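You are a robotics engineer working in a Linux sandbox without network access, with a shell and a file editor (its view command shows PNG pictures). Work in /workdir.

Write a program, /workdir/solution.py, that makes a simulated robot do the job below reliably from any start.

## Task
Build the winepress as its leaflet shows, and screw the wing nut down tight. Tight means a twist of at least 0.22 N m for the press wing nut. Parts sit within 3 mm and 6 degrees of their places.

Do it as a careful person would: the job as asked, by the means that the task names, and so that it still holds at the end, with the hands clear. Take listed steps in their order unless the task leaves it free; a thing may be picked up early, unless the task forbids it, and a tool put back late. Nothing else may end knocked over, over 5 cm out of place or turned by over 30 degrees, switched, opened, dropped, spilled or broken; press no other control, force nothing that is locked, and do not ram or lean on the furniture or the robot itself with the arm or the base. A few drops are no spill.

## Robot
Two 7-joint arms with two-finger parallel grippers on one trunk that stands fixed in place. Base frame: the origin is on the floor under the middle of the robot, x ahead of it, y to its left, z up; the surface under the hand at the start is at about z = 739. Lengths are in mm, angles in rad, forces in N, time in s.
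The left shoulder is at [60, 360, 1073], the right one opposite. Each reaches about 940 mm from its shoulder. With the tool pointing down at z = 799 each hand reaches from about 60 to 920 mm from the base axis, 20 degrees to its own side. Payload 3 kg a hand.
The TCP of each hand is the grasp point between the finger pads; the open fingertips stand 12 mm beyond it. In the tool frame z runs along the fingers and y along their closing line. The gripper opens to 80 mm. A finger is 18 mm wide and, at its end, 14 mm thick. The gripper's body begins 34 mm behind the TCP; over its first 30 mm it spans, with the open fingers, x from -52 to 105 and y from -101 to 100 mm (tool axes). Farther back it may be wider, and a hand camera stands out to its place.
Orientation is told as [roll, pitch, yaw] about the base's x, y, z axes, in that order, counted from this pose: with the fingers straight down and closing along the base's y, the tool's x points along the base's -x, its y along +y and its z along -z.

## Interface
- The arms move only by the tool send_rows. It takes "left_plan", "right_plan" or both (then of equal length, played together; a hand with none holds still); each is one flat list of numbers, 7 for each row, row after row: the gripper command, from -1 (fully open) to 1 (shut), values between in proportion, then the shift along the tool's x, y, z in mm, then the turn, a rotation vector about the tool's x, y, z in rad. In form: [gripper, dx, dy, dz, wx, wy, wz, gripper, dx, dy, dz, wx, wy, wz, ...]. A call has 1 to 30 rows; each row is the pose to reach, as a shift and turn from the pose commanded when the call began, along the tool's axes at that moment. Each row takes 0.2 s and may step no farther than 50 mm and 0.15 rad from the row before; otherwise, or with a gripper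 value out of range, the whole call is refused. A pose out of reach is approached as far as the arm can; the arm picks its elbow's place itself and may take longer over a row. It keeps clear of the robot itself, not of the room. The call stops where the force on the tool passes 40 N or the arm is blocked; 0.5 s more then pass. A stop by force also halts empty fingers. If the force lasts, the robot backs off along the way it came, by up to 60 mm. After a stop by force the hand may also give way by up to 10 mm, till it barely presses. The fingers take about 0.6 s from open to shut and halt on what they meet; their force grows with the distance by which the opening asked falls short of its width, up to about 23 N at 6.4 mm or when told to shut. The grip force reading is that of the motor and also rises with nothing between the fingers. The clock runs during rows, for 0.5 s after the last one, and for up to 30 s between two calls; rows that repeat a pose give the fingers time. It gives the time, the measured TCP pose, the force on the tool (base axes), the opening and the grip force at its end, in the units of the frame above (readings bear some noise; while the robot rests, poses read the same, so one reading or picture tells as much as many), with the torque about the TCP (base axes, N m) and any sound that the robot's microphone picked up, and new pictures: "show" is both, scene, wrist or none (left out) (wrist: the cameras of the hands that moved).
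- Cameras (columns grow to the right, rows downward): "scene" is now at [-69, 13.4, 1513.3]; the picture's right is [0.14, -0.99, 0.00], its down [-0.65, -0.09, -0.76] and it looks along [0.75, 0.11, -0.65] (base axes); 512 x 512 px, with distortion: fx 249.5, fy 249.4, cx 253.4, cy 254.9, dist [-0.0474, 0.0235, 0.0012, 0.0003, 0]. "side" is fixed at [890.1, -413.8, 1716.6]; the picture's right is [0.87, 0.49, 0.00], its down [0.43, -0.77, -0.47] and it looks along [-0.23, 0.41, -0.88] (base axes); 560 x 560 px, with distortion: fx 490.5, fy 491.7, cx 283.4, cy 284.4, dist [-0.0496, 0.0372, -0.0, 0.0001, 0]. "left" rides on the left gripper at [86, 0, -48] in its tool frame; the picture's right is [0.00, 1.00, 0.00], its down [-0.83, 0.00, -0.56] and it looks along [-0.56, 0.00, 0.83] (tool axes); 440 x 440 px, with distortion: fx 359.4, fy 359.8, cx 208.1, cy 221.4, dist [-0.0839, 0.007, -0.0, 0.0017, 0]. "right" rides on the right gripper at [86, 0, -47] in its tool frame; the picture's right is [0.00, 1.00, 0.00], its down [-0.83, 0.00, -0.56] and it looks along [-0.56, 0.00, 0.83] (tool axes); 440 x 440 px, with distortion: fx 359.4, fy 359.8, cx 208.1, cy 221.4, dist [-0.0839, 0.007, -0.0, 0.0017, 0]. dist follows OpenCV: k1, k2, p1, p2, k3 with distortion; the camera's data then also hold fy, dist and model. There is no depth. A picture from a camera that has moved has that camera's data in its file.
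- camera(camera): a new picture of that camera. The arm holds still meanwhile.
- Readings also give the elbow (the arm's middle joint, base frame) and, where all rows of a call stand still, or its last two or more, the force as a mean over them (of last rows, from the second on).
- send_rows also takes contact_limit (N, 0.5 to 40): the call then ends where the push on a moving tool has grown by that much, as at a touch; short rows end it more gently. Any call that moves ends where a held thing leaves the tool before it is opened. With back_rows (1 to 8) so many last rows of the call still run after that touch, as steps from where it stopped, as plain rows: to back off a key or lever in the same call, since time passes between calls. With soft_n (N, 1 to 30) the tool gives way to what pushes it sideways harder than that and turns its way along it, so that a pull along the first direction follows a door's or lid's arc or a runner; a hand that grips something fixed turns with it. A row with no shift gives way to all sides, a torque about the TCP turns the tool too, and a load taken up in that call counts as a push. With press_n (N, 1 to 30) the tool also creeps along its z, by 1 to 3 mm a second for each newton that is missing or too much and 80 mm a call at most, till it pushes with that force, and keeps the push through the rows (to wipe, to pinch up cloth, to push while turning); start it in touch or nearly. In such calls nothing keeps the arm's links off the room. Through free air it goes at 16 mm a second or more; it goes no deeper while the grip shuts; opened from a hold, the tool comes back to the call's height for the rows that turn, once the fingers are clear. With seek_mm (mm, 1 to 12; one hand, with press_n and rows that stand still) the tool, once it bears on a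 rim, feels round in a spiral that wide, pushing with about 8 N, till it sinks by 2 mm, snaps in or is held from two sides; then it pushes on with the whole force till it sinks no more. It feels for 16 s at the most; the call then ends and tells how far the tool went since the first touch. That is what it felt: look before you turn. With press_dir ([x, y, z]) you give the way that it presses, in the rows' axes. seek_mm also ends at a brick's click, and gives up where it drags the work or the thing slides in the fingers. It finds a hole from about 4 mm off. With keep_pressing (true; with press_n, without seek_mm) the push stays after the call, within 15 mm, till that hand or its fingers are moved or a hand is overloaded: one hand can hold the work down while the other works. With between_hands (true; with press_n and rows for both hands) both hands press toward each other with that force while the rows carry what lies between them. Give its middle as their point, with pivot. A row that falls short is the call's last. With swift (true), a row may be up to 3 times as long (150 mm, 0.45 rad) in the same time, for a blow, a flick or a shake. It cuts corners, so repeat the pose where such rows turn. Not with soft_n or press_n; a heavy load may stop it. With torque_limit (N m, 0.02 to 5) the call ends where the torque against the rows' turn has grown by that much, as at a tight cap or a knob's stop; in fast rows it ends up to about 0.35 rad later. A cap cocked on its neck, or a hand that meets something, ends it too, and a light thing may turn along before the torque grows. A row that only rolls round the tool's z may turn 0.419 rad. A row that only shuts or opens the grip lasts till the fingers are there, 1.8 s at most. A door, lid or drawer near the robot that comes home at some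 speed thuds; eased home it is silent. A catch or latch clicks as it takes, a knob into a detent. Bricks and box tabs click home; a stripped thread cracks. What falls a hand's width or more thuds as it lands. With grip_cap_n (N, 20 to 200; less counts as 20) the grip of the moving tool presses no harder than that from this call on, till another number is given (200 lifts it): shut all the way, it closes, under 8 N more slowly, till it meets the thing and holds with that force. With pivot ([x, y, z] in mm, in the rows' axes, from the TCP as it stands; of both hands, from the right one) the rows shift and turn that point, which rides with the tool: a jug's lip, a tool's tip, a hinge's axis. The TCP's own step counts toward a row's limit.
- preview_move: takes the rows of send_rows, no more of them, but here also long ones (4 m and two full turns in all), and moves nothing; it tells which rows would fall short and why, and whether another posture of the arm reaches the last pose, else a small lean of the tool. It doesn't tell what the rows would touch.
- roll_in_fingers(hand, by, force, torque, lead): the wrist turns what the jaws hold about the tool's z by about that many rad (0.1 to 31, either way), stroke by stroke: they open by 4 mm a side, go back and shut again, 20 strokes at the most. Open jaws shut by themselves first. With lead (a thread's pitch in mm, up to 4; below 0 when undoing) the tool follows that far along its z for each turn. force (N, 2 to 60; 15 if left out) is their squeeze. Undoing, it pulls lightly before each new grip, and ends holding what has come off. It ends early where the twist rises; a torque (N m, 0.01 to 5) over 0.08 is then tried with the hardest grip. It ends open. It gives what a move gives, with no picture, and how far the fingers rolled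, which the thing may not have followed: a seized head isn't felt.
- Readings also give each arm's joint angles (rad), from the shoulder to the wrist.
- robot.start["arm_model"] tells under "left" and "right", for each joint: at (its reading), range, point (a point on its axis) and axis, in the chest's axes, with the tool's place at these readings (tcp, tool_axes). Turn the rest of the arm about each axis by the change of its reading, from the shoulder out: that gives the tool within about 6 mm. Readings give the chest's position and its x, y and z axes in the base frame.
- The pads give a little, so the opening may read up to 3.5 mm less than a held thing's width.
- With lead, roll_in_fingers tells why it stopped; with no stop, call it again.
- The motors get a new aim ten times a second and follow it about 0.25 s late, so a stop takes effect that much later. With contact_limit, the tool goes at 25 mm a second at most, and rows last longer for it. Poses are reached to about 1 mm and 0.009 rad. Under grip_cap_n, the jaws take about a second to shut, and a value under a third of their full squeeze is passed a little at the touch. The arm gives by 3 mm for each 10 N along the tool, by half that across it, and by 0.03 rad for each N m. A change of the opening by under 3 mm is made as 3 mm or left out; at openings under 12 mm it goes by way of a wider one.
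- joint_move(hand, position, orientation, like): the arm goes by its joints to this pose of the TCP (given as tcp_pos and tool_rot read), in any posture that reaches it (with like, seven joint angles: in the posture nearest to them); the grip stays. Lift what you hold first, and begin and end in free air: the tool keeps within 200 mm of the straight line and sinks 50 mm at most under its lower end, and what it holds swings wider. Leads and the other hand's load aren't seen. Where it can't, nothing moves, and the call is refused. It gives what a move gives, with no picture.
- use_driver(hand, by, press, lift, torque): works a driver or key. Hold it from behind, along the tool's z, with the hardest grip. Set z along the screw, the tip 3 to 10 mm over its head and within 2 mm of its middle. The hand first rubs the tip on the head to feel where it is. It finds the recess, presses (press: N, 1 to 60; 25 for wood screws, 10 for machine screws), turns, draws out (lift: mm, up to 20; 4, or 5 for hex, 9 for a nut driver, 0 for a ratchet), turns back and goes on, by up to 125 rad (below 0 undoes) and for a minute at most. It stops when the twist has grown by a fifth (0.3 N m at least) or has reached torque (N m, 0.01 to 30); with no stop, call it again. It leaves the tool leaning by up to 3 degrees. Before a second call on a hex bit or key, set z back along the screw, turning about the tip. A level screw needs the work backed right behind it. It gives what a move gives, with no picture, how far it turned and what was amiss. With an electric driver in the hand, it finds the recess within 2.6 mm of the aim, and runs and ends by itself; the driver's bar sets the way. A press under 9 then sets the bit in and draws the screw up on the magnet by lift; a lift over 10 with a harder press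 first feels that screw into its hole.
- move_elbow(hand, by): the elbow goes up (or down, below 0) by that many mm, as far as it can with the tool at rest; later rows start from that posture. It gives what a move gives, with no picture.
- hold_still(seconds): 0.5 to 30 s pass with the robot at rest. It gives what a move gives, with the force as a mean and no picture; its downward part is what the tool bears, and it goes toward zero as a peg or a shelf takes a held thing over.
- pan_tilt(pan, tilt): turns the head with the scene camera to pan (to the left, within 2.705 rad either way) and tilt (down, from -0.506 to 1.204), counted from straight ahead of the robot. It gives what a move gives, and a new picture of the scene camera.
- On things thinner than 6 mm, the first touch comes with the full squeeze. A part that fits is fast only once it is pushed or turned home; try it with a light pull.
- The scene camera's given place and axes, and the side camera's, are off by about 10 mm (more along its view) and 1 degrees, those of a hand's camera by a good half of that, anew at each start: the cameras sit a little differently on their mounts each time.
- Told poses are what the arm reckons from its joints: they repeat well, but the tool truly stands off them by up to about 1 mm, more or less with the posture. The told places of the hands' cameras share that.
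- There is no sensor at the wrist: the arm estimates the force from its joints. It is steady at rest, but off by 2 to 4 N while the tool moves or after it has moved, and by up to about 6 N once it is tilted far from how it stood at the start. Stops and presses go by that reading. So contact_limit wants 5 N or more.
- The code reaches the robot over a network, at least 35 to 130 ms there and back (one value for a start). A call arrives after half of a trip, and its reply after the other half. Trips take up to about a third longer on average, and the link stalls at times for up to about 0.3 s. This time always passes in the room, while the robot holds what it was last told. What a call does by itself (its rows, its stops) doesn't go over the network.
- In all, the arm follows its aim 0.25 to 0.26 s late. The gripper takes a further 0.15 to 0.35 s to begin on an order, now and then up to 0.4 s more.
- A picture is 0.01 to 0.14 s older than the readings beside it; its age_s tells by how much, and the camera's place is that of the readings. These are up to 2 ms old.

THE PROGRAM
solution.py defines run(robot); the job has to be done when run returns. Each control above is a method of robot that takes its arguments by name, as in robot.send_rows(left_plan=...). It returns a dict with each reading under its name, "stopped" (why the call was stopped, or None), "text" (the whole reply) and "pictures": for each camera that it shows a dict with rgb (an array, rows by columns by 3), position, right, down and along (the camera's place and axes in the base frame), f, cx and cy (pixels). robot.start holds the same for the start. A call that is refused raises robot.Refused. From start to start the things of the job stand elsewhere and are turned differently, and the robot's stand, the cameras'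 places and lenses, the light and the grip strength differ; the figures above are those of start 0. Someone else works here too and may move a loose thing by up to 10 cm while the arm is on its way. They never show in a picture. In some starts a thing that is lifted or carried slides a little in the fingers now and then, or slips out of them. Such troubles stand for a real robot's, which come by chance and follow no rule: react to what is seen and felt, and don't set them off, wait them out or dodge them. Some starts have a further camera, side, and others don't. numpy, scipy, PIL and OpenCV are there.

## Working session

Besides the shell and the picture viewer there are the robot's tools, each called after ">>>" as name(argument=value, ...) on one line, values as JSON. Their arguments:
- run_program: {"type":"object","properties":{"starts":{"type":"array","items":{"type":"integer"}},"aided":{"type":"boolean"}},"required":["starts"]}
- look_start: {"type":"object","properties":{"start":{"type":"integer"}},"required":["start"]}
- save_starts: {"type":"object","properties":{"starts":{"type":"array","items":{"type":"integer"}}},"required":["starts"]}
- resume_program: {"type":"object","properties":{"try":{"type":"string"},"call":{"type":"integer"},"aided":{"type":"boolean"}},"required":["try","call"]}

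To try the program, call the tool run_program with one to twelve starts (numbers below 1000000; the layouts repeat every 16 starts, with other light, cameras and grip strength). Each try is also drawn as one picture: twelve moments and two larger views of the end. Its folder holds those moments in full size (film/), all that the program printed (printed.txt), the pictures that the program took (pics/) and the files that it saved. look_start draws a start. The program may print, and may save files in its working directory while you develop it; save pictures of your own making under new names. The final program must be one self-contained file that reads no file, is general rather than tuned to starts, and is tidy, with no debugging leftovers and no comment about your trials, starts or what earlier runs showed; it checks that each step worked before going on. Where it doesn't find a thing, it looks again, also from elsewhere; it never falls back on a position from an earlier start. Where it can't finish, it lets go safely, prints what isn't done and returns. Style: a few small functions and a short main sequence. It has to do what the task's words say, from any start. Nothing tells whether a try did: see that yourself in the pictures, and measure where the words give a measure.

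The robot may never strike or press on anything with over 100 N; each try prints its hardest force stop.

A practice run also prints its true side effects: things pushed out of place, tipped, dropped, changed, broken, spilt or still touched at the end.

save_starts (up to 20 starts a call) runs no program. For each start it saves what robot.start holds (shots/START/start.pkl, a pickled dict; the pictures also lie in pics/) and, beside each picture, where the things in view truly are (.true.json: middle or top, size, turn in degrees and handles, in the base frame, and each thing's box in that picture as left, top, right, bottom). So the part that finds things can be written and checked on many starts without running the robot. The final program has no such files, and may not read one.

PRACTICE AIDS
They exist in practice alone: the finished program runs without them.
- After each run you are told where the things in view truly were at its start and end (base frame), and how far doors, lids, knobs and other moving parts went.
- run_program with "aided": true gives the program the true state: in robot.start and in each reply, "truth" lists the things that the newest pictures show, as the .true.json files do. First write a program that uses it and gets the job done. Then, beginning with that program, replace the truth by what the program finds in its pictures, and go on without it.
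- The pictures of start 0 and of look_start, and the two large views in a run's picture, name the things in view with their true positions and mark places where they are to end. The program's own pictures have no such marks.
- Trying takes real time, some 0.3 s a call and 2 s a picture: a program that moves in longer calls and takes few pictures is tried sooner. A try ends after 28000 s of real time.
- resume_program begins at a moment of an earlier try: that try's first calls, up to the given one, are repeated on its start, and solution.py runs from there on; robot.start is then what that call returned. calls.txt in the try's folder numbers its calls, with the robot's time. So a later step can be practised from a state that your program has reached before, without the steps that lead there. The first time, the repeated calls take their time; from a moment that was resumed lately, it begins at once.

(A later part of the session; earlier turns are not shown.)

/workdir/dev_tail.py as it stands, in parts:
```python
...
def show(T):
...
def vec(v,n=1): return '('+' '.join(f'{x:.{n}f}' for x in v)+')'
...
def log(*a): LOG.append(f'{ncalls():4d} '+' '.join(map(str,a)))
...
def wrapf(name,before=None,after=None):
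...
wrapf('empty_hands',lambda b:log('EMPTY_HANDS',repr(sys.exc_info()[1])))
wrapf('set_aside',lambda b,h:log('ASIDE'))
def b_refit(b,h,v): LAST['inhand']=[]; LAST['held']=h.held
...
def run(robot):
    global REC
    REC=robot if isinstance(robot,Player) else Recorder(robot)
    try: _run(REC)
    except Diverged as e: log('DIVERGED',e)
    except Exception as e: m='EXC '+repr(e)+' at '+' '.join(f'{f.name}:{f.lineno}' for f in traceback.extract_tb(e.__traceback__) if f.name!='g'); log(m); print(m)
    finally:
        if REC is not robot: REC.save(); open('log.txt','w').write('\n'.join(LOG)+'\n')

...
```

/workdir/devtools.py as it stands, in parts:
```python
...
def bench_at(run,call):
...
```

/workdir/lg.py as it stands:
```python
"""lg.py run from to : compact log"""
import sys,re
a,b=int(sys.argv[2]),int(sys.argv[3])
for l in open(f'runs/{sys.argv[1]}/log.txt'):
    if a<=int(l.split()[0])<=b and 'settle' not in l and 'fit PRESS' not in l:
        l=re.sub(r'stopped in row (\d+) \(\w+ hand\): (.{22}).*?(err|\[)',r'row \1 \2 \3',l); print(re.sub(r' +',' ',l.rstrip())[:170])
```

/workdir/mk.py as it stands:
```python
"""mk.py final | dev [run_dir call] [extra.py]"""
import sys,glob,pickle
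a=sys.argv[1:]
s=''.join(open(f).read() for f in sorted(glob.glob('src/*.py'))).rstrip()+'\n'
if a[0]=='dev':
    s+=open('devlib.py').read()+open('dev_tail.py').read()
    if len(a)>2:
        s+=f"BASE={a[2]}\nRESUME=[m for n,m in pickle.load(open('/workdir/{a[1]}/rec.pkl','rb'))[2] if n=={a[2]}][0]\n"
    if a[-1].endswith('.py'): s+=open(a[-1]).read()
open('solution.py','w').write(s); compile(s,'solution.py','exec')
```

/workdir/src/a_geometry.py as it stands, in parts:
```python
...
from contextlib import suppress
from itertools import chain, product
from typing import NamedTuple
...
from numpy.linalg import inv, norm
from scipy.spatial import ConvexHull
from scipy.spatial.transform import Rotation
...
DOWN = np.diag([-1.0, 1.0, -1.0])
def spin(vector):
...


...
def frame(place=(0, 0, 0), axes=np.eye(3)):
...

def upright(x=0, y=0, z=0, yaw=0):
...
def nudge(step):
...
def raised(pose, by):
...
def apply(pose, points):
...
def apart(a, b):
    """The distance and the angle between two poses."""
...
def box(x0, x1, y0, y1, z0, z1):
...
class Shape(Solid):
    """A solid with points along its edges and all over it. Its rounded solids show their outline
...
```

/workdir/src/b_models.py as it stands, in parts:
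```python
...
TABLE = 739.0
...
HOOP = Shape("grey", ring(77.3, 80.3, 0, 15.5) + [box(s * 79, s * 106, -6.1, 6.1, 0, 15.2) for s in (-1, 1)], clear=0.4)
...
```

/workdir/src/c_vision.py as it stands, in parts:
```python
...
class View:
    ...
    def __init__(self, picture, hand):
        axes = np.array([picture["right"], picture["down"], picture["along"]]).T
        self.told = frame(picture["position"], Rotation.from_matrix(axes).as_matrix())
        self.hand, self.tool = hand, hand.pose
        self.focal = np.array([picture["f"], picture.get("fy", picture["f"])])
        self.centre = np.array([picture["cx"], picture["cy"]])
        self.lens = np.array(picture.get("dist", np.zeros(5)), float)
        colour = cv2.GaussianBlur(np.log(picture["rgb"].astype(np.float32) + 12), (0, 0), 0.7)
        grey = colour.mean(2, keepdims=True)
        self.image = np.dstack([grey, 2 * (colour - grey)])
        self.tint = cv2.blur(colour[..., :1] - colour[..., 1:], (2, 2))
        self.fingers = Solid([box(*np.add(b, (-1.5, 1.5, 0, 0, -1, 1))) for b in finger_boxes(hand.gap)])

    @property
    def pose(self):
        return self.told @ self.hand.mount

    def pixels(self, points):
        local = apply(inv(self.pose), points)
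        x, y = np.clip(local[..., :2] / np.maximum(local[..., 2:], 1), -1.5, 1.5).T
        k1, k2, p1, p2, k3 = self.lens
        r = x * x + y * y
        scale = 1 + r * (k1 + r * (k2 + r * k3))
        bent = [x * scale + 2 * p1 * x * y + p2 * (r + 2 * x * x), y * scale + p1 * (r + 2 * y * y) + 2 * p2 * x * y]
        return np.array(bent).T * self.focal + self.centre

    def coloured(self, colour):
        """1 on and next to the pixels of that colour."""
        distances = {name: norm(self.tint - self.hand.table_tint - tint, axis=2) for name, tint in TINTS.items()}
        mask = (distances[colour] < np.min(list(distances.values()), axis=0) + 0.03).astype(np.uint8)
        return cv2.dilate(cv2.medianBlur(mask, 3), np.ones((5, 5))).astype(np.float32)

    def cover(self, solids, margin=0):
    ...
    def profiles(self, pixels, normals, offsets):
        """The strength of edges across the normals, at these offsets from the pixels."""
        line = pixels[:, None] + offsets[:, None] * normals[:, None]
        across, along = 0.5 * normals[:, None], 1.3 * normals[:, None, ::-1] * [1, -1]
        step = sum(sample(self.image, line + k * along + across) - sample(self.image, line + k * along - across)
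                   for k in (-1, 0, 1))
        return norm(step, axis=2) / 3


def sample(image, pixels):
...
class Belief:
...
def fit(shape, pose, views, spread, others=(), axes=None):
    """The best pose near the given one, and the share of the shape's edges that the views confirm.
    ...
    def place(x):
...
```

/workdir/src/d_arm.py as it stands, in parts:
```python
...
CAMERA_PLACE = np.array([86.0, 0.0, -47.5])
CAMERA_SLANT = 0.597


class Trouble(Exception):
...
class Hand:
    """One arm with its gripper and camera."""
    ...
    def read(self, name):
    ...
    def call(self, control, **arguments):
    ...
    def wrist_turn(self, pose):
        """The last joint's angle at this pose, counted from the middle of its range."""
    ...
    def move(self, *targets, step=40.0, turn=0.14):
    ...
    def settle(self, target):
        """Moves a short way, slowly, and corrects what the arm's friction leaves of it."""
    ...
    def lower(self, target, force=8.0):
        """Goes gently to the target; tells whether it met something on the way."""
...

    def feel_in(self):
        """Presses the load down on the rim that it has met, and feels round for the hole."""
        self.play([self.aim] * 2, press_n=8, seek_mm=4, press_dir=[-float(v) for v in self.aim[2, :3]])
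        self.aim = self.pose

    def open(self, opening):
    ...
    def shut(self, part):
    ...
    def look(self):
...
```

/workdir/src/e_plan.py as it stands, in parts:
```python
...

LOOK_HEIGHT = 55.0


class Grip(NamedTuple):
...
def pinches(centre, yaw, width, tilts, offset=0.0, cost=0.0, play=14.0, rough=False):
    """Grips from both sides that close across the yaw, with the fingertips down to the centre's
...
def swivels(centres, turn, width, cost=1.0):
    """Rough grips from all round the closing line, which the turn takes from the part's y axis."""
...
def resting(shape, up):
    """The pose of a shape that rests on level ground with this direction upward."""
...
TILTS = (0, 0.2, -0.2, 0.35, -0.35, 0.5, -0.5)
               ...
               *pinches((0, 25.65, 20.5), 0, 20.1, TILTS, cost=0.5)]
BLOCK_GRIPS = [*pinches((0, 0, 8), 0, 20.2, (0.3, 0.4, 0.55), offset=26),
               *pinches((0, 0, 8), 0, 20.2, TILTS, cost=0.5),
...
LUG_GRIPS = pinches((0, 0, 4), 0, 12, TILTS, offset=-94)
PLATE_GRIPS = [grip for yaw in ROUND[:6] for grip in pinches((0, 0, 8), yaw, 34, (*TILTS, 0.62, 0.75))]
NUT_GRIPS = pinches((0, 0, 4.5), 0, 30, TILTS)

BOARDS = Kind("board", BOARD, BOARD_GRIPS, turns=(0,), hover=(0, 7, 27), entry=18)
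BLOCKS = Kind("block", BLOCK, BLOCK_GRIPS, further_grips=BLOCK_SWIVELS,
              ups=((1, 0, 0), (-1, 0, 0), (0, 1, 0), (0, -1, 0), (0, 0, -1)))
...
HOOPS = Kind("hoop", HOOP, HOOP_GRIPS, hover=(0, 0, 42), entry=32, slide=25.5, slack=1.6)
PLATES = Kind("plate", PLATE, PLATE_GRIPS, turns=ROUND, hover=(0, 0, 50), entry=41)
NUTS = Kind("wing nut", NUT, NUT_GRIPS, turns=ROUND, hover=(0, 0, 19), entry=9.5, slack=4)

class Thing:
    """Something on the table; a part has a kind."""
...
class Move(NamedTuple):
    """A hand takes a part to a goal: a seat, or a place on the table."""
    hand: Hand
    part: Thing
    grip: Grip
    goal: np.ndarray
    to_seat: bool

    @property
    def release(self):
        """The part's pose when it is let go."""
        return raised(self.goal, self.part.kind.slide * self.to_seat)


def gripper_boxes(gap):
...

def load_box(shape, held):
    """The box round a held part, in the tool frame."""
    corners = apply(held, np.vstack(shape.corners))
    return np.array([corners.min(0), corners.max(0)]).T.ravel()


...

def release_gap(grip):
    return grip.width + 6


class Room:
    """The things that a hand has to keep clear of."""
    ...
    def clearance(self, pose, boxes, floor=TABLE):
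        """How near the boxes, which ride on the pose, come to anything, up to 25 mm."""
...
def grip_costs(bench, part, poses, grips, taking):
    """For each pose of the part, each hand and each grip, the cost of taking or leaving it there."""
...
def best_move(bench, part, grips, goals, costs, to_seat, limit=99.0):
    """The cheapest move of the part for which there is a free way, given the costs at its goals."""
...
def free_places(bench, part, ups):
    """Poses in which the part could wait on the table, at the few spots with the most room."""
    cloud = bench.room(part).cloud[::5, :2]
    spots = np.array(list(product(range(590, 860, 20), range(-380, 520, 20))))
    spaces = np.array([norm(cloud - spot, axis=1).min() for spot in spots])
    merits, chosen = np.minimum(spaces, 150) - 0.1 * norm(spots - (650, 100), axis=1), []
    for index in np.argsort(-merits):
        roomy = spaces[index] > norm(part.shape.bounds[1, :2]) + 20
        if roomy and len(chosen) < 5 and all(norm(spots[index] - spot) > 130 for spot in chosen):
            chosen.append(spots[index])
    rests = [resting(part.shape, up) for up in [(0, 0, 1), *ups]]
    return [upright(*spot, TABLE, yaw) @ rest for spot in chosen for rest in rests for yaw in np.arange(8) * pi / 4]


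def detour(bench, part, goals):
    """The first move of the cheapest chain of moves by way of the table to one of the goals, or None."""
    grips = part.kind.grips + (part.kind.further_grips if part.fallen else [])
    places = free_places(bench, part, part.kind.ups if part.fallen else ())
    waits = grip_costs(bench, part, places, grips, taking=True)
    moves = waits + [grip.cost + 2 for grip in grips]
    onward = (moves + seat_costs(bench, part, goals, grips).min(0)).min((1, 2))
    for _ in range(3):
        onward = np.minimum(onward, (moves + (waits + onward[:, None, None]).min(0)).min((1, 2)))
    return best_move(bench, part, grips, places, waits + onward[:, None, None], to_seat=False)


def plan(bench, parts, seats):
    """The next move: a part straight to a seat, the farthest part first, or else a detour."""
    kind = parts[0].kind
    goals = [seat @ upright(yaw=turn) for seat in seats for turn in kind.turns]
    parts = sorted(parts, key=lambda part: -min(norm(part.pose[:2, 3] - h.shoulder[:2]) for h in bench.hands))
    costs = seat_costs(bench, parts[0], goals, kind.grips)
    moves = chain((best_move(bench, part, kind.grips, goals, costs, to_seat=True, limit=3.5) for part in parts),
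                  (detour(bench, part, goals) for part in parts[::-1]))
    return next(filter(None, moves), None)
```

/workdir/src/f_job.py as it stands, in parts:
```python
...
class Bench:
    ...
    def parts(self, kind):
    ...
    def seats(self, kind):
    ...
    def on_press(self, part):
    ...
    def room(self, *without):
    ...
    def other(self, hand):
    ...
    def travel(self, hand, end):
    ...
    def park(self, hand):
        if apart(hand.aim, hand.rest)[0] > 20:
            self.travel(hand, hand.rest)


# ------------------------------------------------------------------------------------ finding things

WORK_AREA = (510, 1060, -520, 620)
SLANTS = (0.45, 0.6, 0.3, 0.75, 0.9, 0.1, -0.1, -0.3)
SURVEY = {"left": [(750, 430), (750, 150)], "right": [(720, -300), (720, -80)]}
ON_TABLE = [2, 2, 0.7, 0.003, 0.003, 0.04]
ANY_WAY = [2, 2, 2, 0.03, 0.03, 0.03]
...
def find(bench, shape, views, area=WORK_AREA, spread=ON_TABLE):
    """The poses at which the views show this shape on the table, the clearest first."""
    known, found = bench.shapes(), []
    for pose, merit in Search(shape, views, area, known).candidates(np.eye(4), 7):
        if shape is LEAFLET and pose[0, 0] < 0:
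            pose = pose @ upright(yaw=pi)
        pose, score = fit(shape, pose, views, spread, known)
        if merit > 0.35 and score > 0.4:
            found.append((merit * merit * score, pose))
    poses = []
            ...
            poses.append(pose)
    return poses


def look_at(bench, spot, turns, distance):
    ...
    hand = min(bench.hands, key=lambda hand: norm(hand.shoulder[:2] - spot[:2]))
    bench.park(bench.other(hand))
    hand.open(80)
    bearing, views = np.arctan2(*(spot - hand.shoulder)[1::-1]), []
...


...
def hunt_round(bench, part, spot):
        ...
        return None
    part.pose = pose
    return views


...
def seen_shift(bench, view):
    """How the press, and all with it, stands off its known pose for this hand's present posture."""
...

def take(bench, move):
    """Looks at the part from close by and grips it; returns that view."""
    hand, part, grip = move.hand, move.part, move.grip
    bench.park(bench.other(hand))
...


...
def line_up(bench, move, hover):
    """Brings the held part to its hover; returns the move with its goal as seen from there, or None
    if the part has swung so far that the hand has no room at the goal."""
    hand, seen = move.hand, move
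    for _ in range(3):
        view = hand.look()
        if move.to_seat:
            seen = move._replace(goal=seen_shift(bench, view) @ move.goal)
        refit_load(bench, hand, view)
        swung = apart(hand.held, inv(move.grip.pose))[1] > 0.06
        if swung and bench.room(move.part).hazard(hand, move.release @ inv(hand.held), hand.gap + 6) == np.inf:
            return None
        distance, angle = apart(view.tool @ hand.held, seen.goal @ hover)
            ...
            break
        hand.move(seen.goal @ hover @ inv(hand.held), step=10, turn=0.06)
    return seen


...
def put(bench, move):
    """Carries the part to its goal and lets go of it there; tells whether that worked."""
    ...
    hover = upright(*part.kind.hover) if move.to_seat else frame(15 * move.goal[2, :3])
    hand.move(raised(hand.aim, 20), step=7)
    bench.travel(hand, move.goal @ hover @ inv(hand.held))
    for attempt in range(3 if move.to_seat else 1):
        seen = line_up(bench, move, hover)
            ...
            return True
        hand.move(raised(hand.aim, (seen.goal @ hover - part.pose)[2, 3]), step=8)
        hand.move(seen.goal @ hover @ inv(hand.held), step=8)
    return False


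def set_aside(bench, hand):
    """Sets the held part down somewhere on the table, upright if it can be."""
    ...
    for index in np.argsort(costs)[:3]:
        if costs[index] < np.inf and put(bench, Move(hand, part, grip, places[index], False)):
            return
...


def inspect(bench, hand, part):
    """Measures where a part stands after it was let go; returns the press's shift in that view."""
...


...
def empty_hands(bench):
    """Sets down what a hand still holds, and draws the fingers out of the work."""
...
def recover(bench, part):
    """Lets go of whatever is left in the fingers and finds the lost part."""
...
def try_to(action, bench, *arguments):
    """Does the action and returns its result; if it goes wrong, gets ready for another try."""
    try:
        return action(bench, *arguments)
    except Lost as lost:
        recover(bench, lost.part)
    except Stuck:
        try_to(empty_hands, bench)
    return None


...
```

View /workdir/v.png

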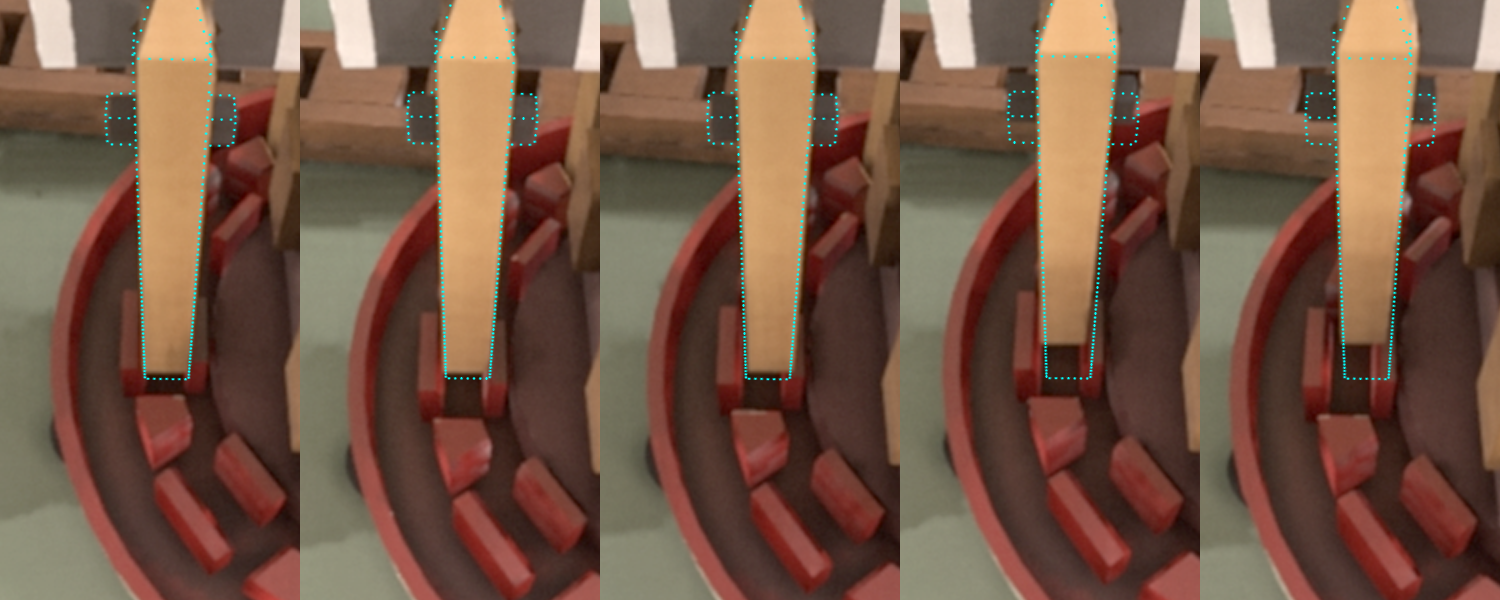

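```bash
cd /workdir && python - <<'E'
def sub(p,*pairs):
    s=open(p).read()
    for a,b in pairs:
        assert s.count(a)==1,(p,a,s.count(a)); s=s.replace(a,b)
    open(p,'w').write(s)
sub('src/c_vision.py',
('''        self.tint = cv2.blur(''','''        self.twin = None  # an image with another background; only edges that it shows too then count
        self.tint = cv2.blur('''),
('''        step = sum(sample(self.image, line + k * along + across) - sample(self.image, line + k * along - across)
                   for k in (-1, 0, 1))
        return norm(step, axis=2) / 3
''','''        steps = [sum(sample(image, line + k * along + across) - sample(image, line + k * along - across)
                     for k in (-1, 0, 1)) for image in (self.image, self.twin) if image is not None]
        return norm(steps, axis=3).min(0) / 3
'''))
sub('src/a_geometry.py',('from scipy.spatial import ConvexHull','from scipy.spatial import ConvexHull, KDTree'))
sub('src/d_arm.py',
('CAMERA_SLANT = 0.597\n','CAMERA_SLANT = 0.597\nREST_JOINTS = [-0.29, -0.5, 0.0, 2.55, 0.0, 1.1, -0.29]\n'),
('''    def feel_in(self):''','''    @property
    def wound(self):
        """Whether the upper arm has turned far from its plain posture, toward the shoulder's stops."""
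        return abs(self.read("joint angles")[2]) > 0.9

    def unwind(self):
        """Takes the plain posture at the resting place."""
        self.call("joint_move", hand=self.side, position=self.rest[:3, 3].tolist(), orientation=[0, 0, 0],
                  like=REST_JOINTS)
        self.aim = self.pose

    def feel_in(self):'''))
sub('src/e_plan.py',
('pinches((0, 0, 8), yaw, 34,','pinches((0, 0, 10.5), yaw, 34,'),
('''    cloud = bench.room(part).cloud[::5, :2]
    spots = np.array(list(product(range(590, 860, 20), range(-380, 520, 20))))
    spaces = np.array([norm(cloud - spot, axis=1).min() for spot in spots])
    merits, chosen = np.minimum(spaces, 150) - 0.1 * norm(spots - (650, 100), axis=1), []
    for index in np.argsort(-merits):
        roomy = spaces[index] > norm(part.shape.bounds[1, :2]) + 20
        if roomy and len(chosen) < 5 and all(norm(spots[index] - spot) > 130 for spot in chosen):
            chosen.append(spots[index])
    rests = [resting(part.shape, up) for up in [(0, 0, 1), *ups]]
    return [upright(*spot, TABLE, yaw) @ rest for spot in chosen for rest in rests for yaw in np.arange(8) * pi / 4]
''','''    taken = KDTree(bench.room(part).cloud[:, :2])
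    spots = np.array(list(product(range(590, 860, 20), range(-380, 520, 20))))
    merits, chosen = np.minimum(taken.query(spots)[0], 150) - 0.1 * norm(spots - (650, 100), axis=1), []
    for spot in spots[np.argsort(-merits)]:
        if len(chosen) < 5 and all(norm(spot - other) > 130 for other in chosen):
            chosen.append(spot)
    rests = [resting(part.shape, up) for up in [(0, 0, 1), *ups]]
    places = [upright(*spot, TABLE, yaw) @ rest for spot in chosen for rest in rests for yaw in np.arange(8) * pi / 4]
    return [place for place in places if taken.query(apply(place, part.shape.points[::5])[:, :2])[0].min() > 15]
'''),
('''    waits = grip_costs(bench, part, places, grips, taking=True)
''','''    if not places:
        return None
    waits = grip_costs(bench, part, places, grips, taking=True)
'''),
('''                  (detour(bench, part, goals) for part in parts[::-1]))''','''                  (detour(bench, part, goals) for part in parts[::-1]),
                  (best_move(bench, part, kind.grips, goals, costs, to_seat=True) for part in parts))'''))
sub('src/f_job.py',
('''            self.travel(hand, hand.rest)
''','''            self.travel(hand, hand.rest)

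    def ready(self, hand):
        """Gets the other hand out of the way, and this one's arm into a posture with room to move."""
        self.park(self.other(hand))
        if hand.wound:
            self.park(hand)
            hand.unwind()
'''),
('''    bench.park(bench.other(hand))
    hand.open(80)''','''    bench.ready(hand)
    hand.open(80)'''),
('''    bench.park(bench.other(hand))
    hand.open(grip.width''','''    bench.ready(hand)
    hand.open(grip.width'''),
('''    bench.park(bench.other(hand))
    bench.travel(hand, raised(stroke''','''    bench.ready(hand)
    bench.travel(hand, raised(stroke'''),
('''            found.append((merit * merit * score, pose))''','''            found.append((merit * merit * score, raised(pose, TABLE - pose[2, 3])))'''),
('''    hand, seen = move.hand, move
    for _ in range(3):
        view = hand.look()
        if move.to_seat:
            seen = move._replace(goal=seen_shift(bench, view) @ move.goal)
        refit_load''','''    hand, seen = move.hand, move
    from_above = hand.look()
    for _ in range(3):
        hand.move(seen.goal @ hover @ inv(hand.held), step=10, turn=0.06)
        view = hand.look()
        if move.to_seat:
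            seen = move._replace(goal=seen_shift(bench, view) @ move.goal)
        view.twin = from_above.image
        refit_load'''),
('''            break
        hand.move(seen.goal @ hover @ inv(hand.held), step=10, turn=0.06)
    return seen''','''            break
    return seen'''),
('''    """Brings the held part to its hover; returns''','''    """Brings the held part down to its hover; returns'''),
('''    hand.move(raised(hand.aim, 20), step=7)
    bench.travel(hand, move.goal @ hover @ inv(hand.held))
''','''    bench.travel(hand, raised(move.goal @ hover, 25) @ inv(hand.held))
'''),
('''        hand.move(raised(hand.aim, (seen.goal @ hover - part.pose)[2, 3]), step=8)
        hand.move(seen.goal @ hover @ inv(hand.held), step=8)
''','''        hand.move(raised(hand.aim, 25 + (seen.goal @ hover - part.pose)[2, 3]), step=8)
'''),
('''    take(bench, move)
    if not put(''','''    take(bench, move)
    move.hand.move(raised(move.hand.aim, 20), step=7)
    if not put('''),
('''        return action(bench, *arguments)
    except Lost as lost:
        recover(bench, lost.part)
    except Stuck:
        try_to(empty_hands, bench)
''','''        try:
            return action(bench, *arguments)
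        except Stuck:
            empty_hands(bench)
    except Lost as lost:
        recover(bench, lost.part)
'''))
sub('dev_tail.py',("for f in traceback.extract_tb(e.__traceback__) if f.name!='g')","for f in traceback.extract_tb(e.__traceback__)[-9:] if f.name!='g')"),
("wrapf('set_aside',","_unw=Hand.unwind\ndef unw(s): a=s.read('joint angles'); _unw(s); log('UNWIND',s.side,vec(a,2),vec(s.read('joint angles'),2),s.reading['stopped'])\nHand.unwind=unw\nwrapf('set_aside',"))
E
python - <<'E'
import os; os.chdir('/workdir')
from devtools import *
b=bench_at('024_start30',83); p=[x for x in b.parts(BOARDS) if not b.on_press(x)][0]; seat=b.seats(BOARDS)[1]
t=time.time(); m=plan(b,[p],[seat]); print(m.hand.side,show(m.goal),m.to_seat,time.time()-t)
E
```

```text
right [620.5 -220.0 739.0 yaw -90.0 lean 0.0,0.0] False 1.6698377132415771
```

```bash
cd /workdir && cat > ed.py <<'E'
def sub(p,*pairs):
    p='/workdir/'+p; s=open(p).read()
    for a,b in pairs:
        assert s.count(a)==1,(p,a,s.count(a)); s=s.replace(a,b)
    open(p,'w').write(s)
def cut(p,a,b,new):
    p='/workdir/'+p; s=open(p).read(); i=s.index(a); j=s.index(b,i) if b else len(s); open(p,'w').write(s[:i]+new+s[j:])
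E
python - <<'E'
from ed import *
sub('src/e_plan.py',
('LOOK_HEIGHT = 55.0\n','LOOK_HEIGHT = 55.0\nMEETING_PLACE = (620, 0, 1000)\n'),
('''BLOCK_GRIPS = [''','''BOARD_SWIVELS = swivels([(0, 29.5, 7)], (0, 0, 0), 54)
BLOCK_GRIPS = ['''),
('''NUT_GRIPS = pinches((0, 0, 4.5), 0, 30, TILTS)
''','''NUT_GRIPS = pinches((0, 0, 4.5), 0, 30, TILTS)
NUT_SWIVELS = [*swivels([(-32, 0, 14), (32, 0, 14)], (0, 0, 0), 12.2),
               *swivels([(-32, 0, 14), (32, 0, 14)], (pi / 2, 0, 0), 15.8)]
'''),
('hover=(0, 7, 27), entry=18)','hover=(0, 7, 27), entry=18,\n              further_grips=BOARD_SWIVELS, ups=((0, 0, -1),))'),
('entry=9.5, slack=4)','entry=9.5, slack=4,\n            further_grips=NUT_SWIVELS, ups=((0, 0, -1), *product((-0.22, 0.22), (-1, 1), (0,))))'),
('''    """A hand takes a part to a goal: a seat, or a place on the table."""''','''    """A hand takes a part to a goal: a seat, a place on the table, or a place in the air, where the
    other hand takes it over by the next grip."""'''),
('''    to_seat: bool
''','''    to_seat: bool = False
    next_grip: Grip = None
'''),
('''def release_gap(grip):''','''def backed(pose, by):
    """The tool's pose moved back along its fingers."""
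    return pose @ upright(z=-by)


def release_gap(grip):'''),
('''def plan(bench, parts, seats):
    """The next move: a part straight to a seat, the farthest part first, or else a detour."""''','''def can_meet(first, second):
    """Whether two grippers can come to these grips on one part, and leave them, without touching."""
    for still, moving in ((first, second), (second, first)):
        room = Room([Thing(gripper_shape(still.width), still.pose)])
        boxes = gripper_boxes(moving.width + moving.play)
        if any(room.clearance(backed(moving.pose, by), boxes, -np.inf) < 3 for by in (0, 20, 40, 70)):
            return False
    return True


def meeting_poses(giver, first, second):
    """Poses of a part in the air at which two grips on it point down and in from either side."""
    a, b = first.pose[:3, 2], second.pose[:3, 2]
    axes = Rotation.align_vectors([(0, 0, -1), (0, -giver.sign, 0)], [a + b, a - b])[0].as_matrix()
    return [frame(MEETING_PLACE, spin([0, 0, yaw]) @ spin([0, -0.2, 0]) @ axes) for yaw in (0, 0.4, -0.4)]


def turn_over(bench, part):
    """A move by which the part gets to the other hand, held so that it can be stood up, or None."""
    firsts, seconds = part.kind.further_grips, [grip for grip in part.kind.grips if not grip.rough]
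    costs = grip_costs(bench, part, [part.pose], firsts, taking=True)[0] + [grip.cost for grip in firsts]
    spreads = np.array([[np.arccos(np.clip(a.pose[:3, 2] @ b.pose[:3, 2], -1, 1)) for b in seconds] for a in firsts])
    costs = costs[..., None] + [grip.cost for grip in seconds] + np.where(abs(spreads - 2) < 0.8, spreads, np.inf)
    for hand, i, j in zip(*np.unravel_index(np.argsort(costs, axis=None), costs.shape)):
        if costs[hand, i, j] == np.inf:
            break
        giver, first, second = bench.hands[hand], firsts[i], seconds[j]
        for pose in meeting_poses(giver, first, second):
            turns = giver.wrist_turn(pose @ first.pose), bench.other(giver).wrist_turn(pose @ second.pose)
            if np.abs(turns).max() < 2.5 and can_meet(first, second):
                return Move(giver, part, first, pose, next_grip=second)
    return None


def plan(bench, parts, seats):
    """The next move: a part straight to a seat, the farthest part first, or else a way round."""'''),
('''for part in parts))
    return next''','''for part in parts),
                  (turn_over(bench, part) for part in parts if part.fallen and kind.further_grips))
    return next'''),
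('''def load_box(''','''@cache
def gripper_shape(gap):
    return Shape("grey", [box(*sides) for sides in gripper_boxes(gap)], pitch=4)


def load_box('''))
sub('src/a_geometry.py',('from itertools import','from functools import cache\nfrom itertools import'))
sub('src/f_job.py',
('''def inspect(bench, hand, part):''','''def hand_over(bench, move):
    """Holds the part out to the other hand, which takes it; returns the hand that has it after that."""
    giver, taker, part, grip = move.hand, bench.other(move.hand), move.part, move.next_grip
    bench.travel(giver, move.goal @ inv(giver.held))
    taker.open(grip.width + grip.play)
    taker.move(*(backed(part.pose @ grip.pose, by) for by in (180, LOOK_HEIGHT)))
    fingers = gripper_shape(move.grip.width), giver.pose
    pose, score = fit(part.shape, part.pose, [taker.look()], [3, 3, 3, 0.05, 0.05, 0.05], [fingers])
    if score > part.shape.clear:
        part.pose = pose
        taker.settle(backed(pose @ grip.pose, 28))
        if not taker.lower(pose @ grip.pose) or apart(taker.pose, pose @ grip.pose)[0] < 4:
            taker.shut(part)
    leaver = giver if taker.load else taker
    leaver.open(leaver.gap + 10)
    leaver.move(backed(leaver.aim, 30), step=8)
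    leaver.move(backed(leaver.aim, 150), leaver.rest)
    return bench.other(leaver)


def inspect(bench, hand, part):'''),
('''    take(bench, move)
    move.hand.move(raised(move.hand.aim, 20), step=7)
    if not put(bench, move):
        set_aside(bench, move.hand)
    inspect(bench, move.hand, move.part)
''','''    take(bench, move)
    move.hand.move(raised(move.hand.aim, 20), step=7)
    hand = hand_over(bench, move) if move.next_grip else move.hand
    if move.next_grip or not put(bench, move):
        set_aside(bench, hand)
    inspect(bench, hand, move.part)
'''),
('places[index], False))','places[index]))'),
('''    part.pose = pose
    return views
''','''    same_both_ways = part.kind is HOOPS
    part.pose = pose @ nudge([0, 0, HOOP.bounds[1, 2], pi, 0, 0]) if same_both_ways and pose[2, 2] < 0 else pose
    return views
'''))
E
cat > t8.py <<'E'
from devtools import *
rng=np.random.default_rng(0)
for run,call,kind in(('024_start21',933,NUTS),('024_start21',50,BOARDS)):
  b=bench_at(run,call); p=b.parts(kind)[0]; m0=p.middle
  for up in kind.ups[:2]:
    for yaw in (0,.8,1.6,2.4):
        p.pose=upright(*m0[:2],TABLE,yaw)@resting(p.shape,up)
        t=time.time(); m=turn_over(b,p); t=time.time()-t
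        if not m: print(kind.name,up,yaw,None); continue
        print(kind.name,up,yaw,m.hand.side,m.grip.width,'pick',show(p.pose@m.grip.pose@frame(axes=DOWN))[20:],'give',show(m.goal@m.grip.pose@frame(axes=DOWN))[20:],'take',show(m.goal@m.next_grip.pose@frame(axes=DOWN))[20:],round(t,1))
E
python t8.py | sed 's/[0-9.]* yaw//g'
```

```text
wing nut (0, 0, -1) 0 right 12.2 pick -180.0 lean 0.0,-10.0] give aw 98.1 lean 70.9,-4.9] take w -98.1 lean -70.9,-4.9] 0.3
wing nut (0, 0, -1) 0.8 right 12.2 pick 45.8 lean 7.2,-7.0] give aw -81.9 lean 70.9,-4.9] take w -98.1 lean -70.9,-4.9] 0.1
wing nut (0, 0, -1) 1.6 right 12.2 pick -88.3 lean 10.0,0.3] give aw 98.1 lean 70.9,-4.9] take w -98.1 lean -70.9,-4.9] 0.2
wing nut (0, 0, -1) 2.4 right 12.2 pick -42.5 lean 6.8,7.4] give aw 98.1 lean 70.9,-4.9] take w -98.1 lean -70.9,-4.9] 0.2
wing nut (-0.22, -1, 0) 0 right 15.8 pick 167.6 lean -3.8,-17.2] give w 172.1 lean 40.9,-26.7] take aw -178.5 lean -47.7,10.8] 0.9
wing nut (-0.22, -1, 0) 0.8 right 15.8 pick 33.4 lean 9.7,-14.7] give aw 15.1 lean 48.1,-8.7] take aw -155.6 lean -48.1,-8.7] 0.6
wing nut (-0.22, -1, 0) 1.6 right 15.8 pick -100.7 lean 17.3,-3.3] give w 172.1 lean 40.9,-26.7] take aw -178.5 lean -47.7,10.8] 0.7
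wing nut (-0.22, -1, 0) 2.4 right 15.8 pick -54.9 lean 14.4,10.1] give w 172.1 lean 40.9,-26.7] take aw -178.5 lean -47.7,10.8] 0.7
board (0, 0, -1) 0 right 54 pick -180.0 lean 0.0,-30.0] give w 96.5 lean 59.5,-7.0] take aw -96.5 lean -59.5,-7.0] 0.4
board (0, 0, -1) 0.8 right 54 pick 45.8 lean 21.5,-20.9] give w -83.5 lean 59.5,-7.0] take aw -96.5 lean -59.5,-7.0] 0.2
board (0, 0, -1) 1.6 right 54 pick -88.3 lean 30.0,0.9] give w 96.5 lean 59.5,-7.0] take aw -96.5 lean -59.5,-7.0] 0.2
board (0, 0, -1) 2.4 right 54 pick 137.5 lean 20.3,22.1] give w -83.5 lean 59.5,-7.0] take aw -96.5 lean -59.5,-7.0] 0.2
```

```bash
cd /workdir && python - <<'E'
from ed import *
sub('dev_tail.py',("wrapf('set_aside',","wrapf('hand_over',None,lambda r,b,m:log('HANDED',m.hand.side,'->',r.side,r.gap))\nwrapf('set_aside',"))
E
cat > x5.py <<'E'

def screw_down(b): print('stop before screwing')
E
python mk.py dev runs/024_start21 1097 x5.py
```

```text
(no output)
```

>>> resume_program(try="024_start21", call=1097)

```text
start 21: the program ran to its end; ended at 1844 s after 143 calls; force stops 1, the hardest at 40 N; side effects: none; picture: runs/025_start21/film.png
truly, at the start (base frame, mm): press stave middle [626.0, 307.0, 798.0], turned -9.0 degrees; press stave middle [675.0, 299.0, 798.0], turned -9.0 degrees; press stave middle [725.0, 291.0, 798.0], turned -9.0 degrees; press stave middle [774.0, 283.0, 798.0], turned -9.0 degrees; press stave middle [824.0, 275.0, 798.0], turned -9.0 degrees; press stave middle [662.0, -57.0, 798.0], turned -5.0 degrees; press stave middle [712.0, -61.0, 798.0], turned -5.0 degrees; press stave middle [762.0, -65.0, 798.0], turned -5.0 degrees; press stave middle [811.0, -69.0, 798.0], turned -5.0 degrees; press stave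 middle [861.0, -73.0, 798.0], turned -5.0 degrees; press hoop middle [719.0, 440.0, 747.0], turned 0.0 degrees; half moon board middle [575.0, -142.0, 756.0], turned -81.0 degrees; half moon board middle [673.0, -205.0, 756.0], turned -90.0 degrees; notched press block middle [798.0, -155.0, 754.0], turned -5.0 degrees; notched press block middle [783.0, -198.0, 754.0], turned -3.0 degrees; notched press block middle [844.0, -245.0, 754.0], turned 10.0 degrees
truly, at the end (base frame, mm): press stave middle [699.0, 35.0, 844.0], turned 72.0 degrees; press stave middle [775.0, 59.0, 844.0], turned -36.0 degrees; press stave middle [776.0, 140.0, 844.0], turned 36.0 degrees; press stave middle [789.0, 100.0, 844.0], turned 0.0 degrees; press stave middle [664.0, 141.0, 844.0], turned -36.0 degrees; press stave middle [741.0, 166.0, 844.0], turned 72.0 degrees; press stave middle [651.0, 100.0, 844.0], turned 0.0 degrees; press stave middle [699.0, 166.0, 844.0], turned -73.0 degrees; press stave middle [664.0, 59.0, 844.0], turned 36.0 degrees; press stave middle [741.0, 35.0, 844.0], turned 108.0 degrees; press hoop middle [719.0, 99.0, 869.0], turned 91.0 degrees; half moon board middle [690.0, 100.0, 812.0], turned 90.0 degrees; half moon board middle [751.0, 100.0, 812.0], turned -90.0 degrees; notched press block middle [746.0, 101.0, 864.0], turned 89.0 degrees; notched press block middle [694.0, 100.0, 864.0], turned 90.0 degrees; notched press block middle [720.0, 74.0, 839.0], turned 0.0 degrees
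stop before screwing
The winepress is built and its wing nut is tight.
```

```bash
cd /workdir && python lg.py 025_start21 0 2000 | cut -c1-150; python - <<'E'
import cv2,glob,numpy as np
f=sorted(glob.glob('/workdir/runs/025_start21/pics/*.png'),key=lambda p:int(p.split('/')[-1].split('_')[0])); print(len(f))
f=f[-12:]; ims=[cv2.resize(cv2.imread(p)[::-1,::-1],(250,250)) for p in f]; ims+=[ims[0]*0]*(12-len(ims)); print([p.split('/')[-1] for p in f])
cv2.imwrite('/workdir/v.png',np.vstack([np.hstack(ims[:6]),np.hstack(ims[6:])]))
E
```

```text
1097 MOVE wing nut right w12.2 tilt 0.00 RELAY [544.6 -308.8 760.5 y55 l-84.4,-158.1] -> [620.0 0.0 1000.0 y75 l-103.9,5.3]
1103 fit NUT 0.78 (0.3 0.0 1.1) (0.0 -0.0 0.0)
1115 gap 11.8 force 23.9
1123 fit NUT 0.43 (-0.1 2.3 -2.5) (-0.3 0.1 -0.4)
1126 HANDED right -> right 11.8
1126 ASIDE
1134 held 0.63 (-1.9 0.2 -0.8) (0.2 -0.6 -0.5)
1137 held 0.60 (-0.3 0.2 0.0) (0.1 -0.0 -0.1)
1138 play right dict_keys(['contact_limit']) row 6 the force on the tool err (0.0 0.9 5.2) F (0.9 -0.1 0.5) z 756.2
1138 set_in 1.0
1143 fit NUT 0.83 (-0.4 1.0 0.6) (-0.5 0.1 -0.3)
1143 stands [649.6 -239.0 761.8 y72 l177.1,-29.0]
1143 MOVE wing nut right w12.2 tilt -0.35 RELAY [649.6 -239.0 761.8 y72 l177.1,-29.0] -> [620.0 0.0 1000.0 y-102 l-94.2,1.4]
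1149 fit NUT 0.79 (-0.0 0.0 0.4) (0.0 -0.0 -0.1)
1158 gap 11.8 force 23.8
1166 fit NUT 0.70 (-0.7 1.9 -1.8) (-1.5 -0.7 -0.1)
1175 HANDED right -> left 29.8
1175 ASIDE
1183 held 0.42 (1.4 0.5 1.8) (0.2 1.5 -0.4)
1186 held 0.48 (-0.5 -0.3 0.4) (0.2 0.4 -0.3)
1189 held 0.47 (-0.2 -0.2 0.1) (0.2 0.1 -0.4)
1190 play left dict_keys(['contact_limit']) row 6 the force on the tool err (-0.6 -0.2 4.1) F (0.8 2.3 2.5) z 759.3
1190 set_in 0.1
1195 fit NUT 0.66 (-0.4 -0.0 0.8) (-0.1 -0.1 2.2)
1195 stands [709.6 480.0 739.8 y-88 l-0.1,-0.1]
1195 MOVE wing nut left w30 tilt 0.00 [709.6 480.0 739.8 y-88 l-0.1,-0.1] -> [720.5 100.1 910.1 y-90 l-0.0,0.0]
1199 UNWIND left (0.66 -0.76 -0.86 2.56 -0.59 1.20 0.20) (-0.34 -0.49 0.05 2.59 0.03 1.03 -0.31) None
1205 fit NUT 0.65 (0.1 0.6 -0.4) (-0.0 0.0 0.3)
1217 gap 30.0 force 24.1
1226 held 0.78 (-0.4 -0.4 0.6) (0.0 0.2 -0.2)
1232 set_in -0.2
1237 fit NUT 0.79 (-0.3 1.9 1.2) (0.4 -0.2 -0.3)
1237 stands [-0.3 1.9 172.6 y-90 l0.4,-0.2]
1237 EMPTY_HANDS None
18
['1206_right.png', '1212_right.png', '1230_left.png', '1244_left.png', '1247_left.png', '1250_left.png', '1253_left.png', '1259_left.png', '1269_left.png', '1287_left.png', '1291_left.png', '1302_left.png']
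```

View /workdir/v.png

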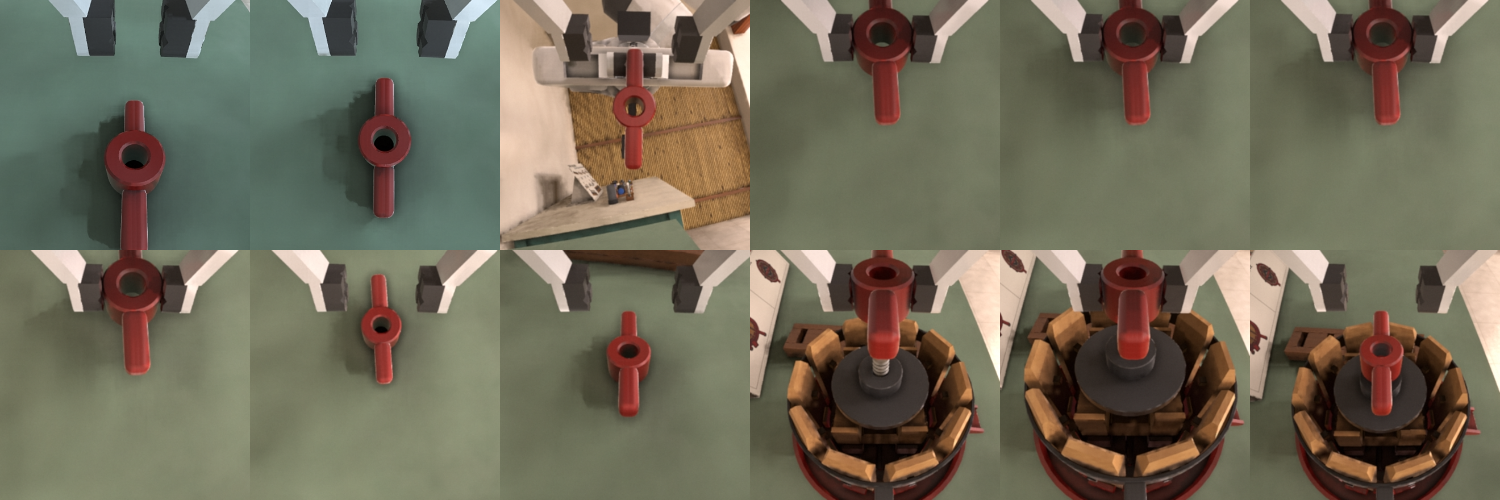

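```bash
cd /workdir && wc -l src/*.py && ls runs | tail -20
```

```text
  173 src/a_geometry.py
   87 src/b_models.py
  314 src/c_vision.py
  175 src/d_arm.py
  311 src/e_plan.py
  542 src/f_job.py
 1602 total
018_start23
019_start19
019_start20
019_start23
019_start24
019_start25
019_start26
019_start27
019_start28
020_start22
021_start19
022_start19
023_start19
024_start20
024_start21
024_start23
024_start24
024_start27
024_start30
025_start21
```

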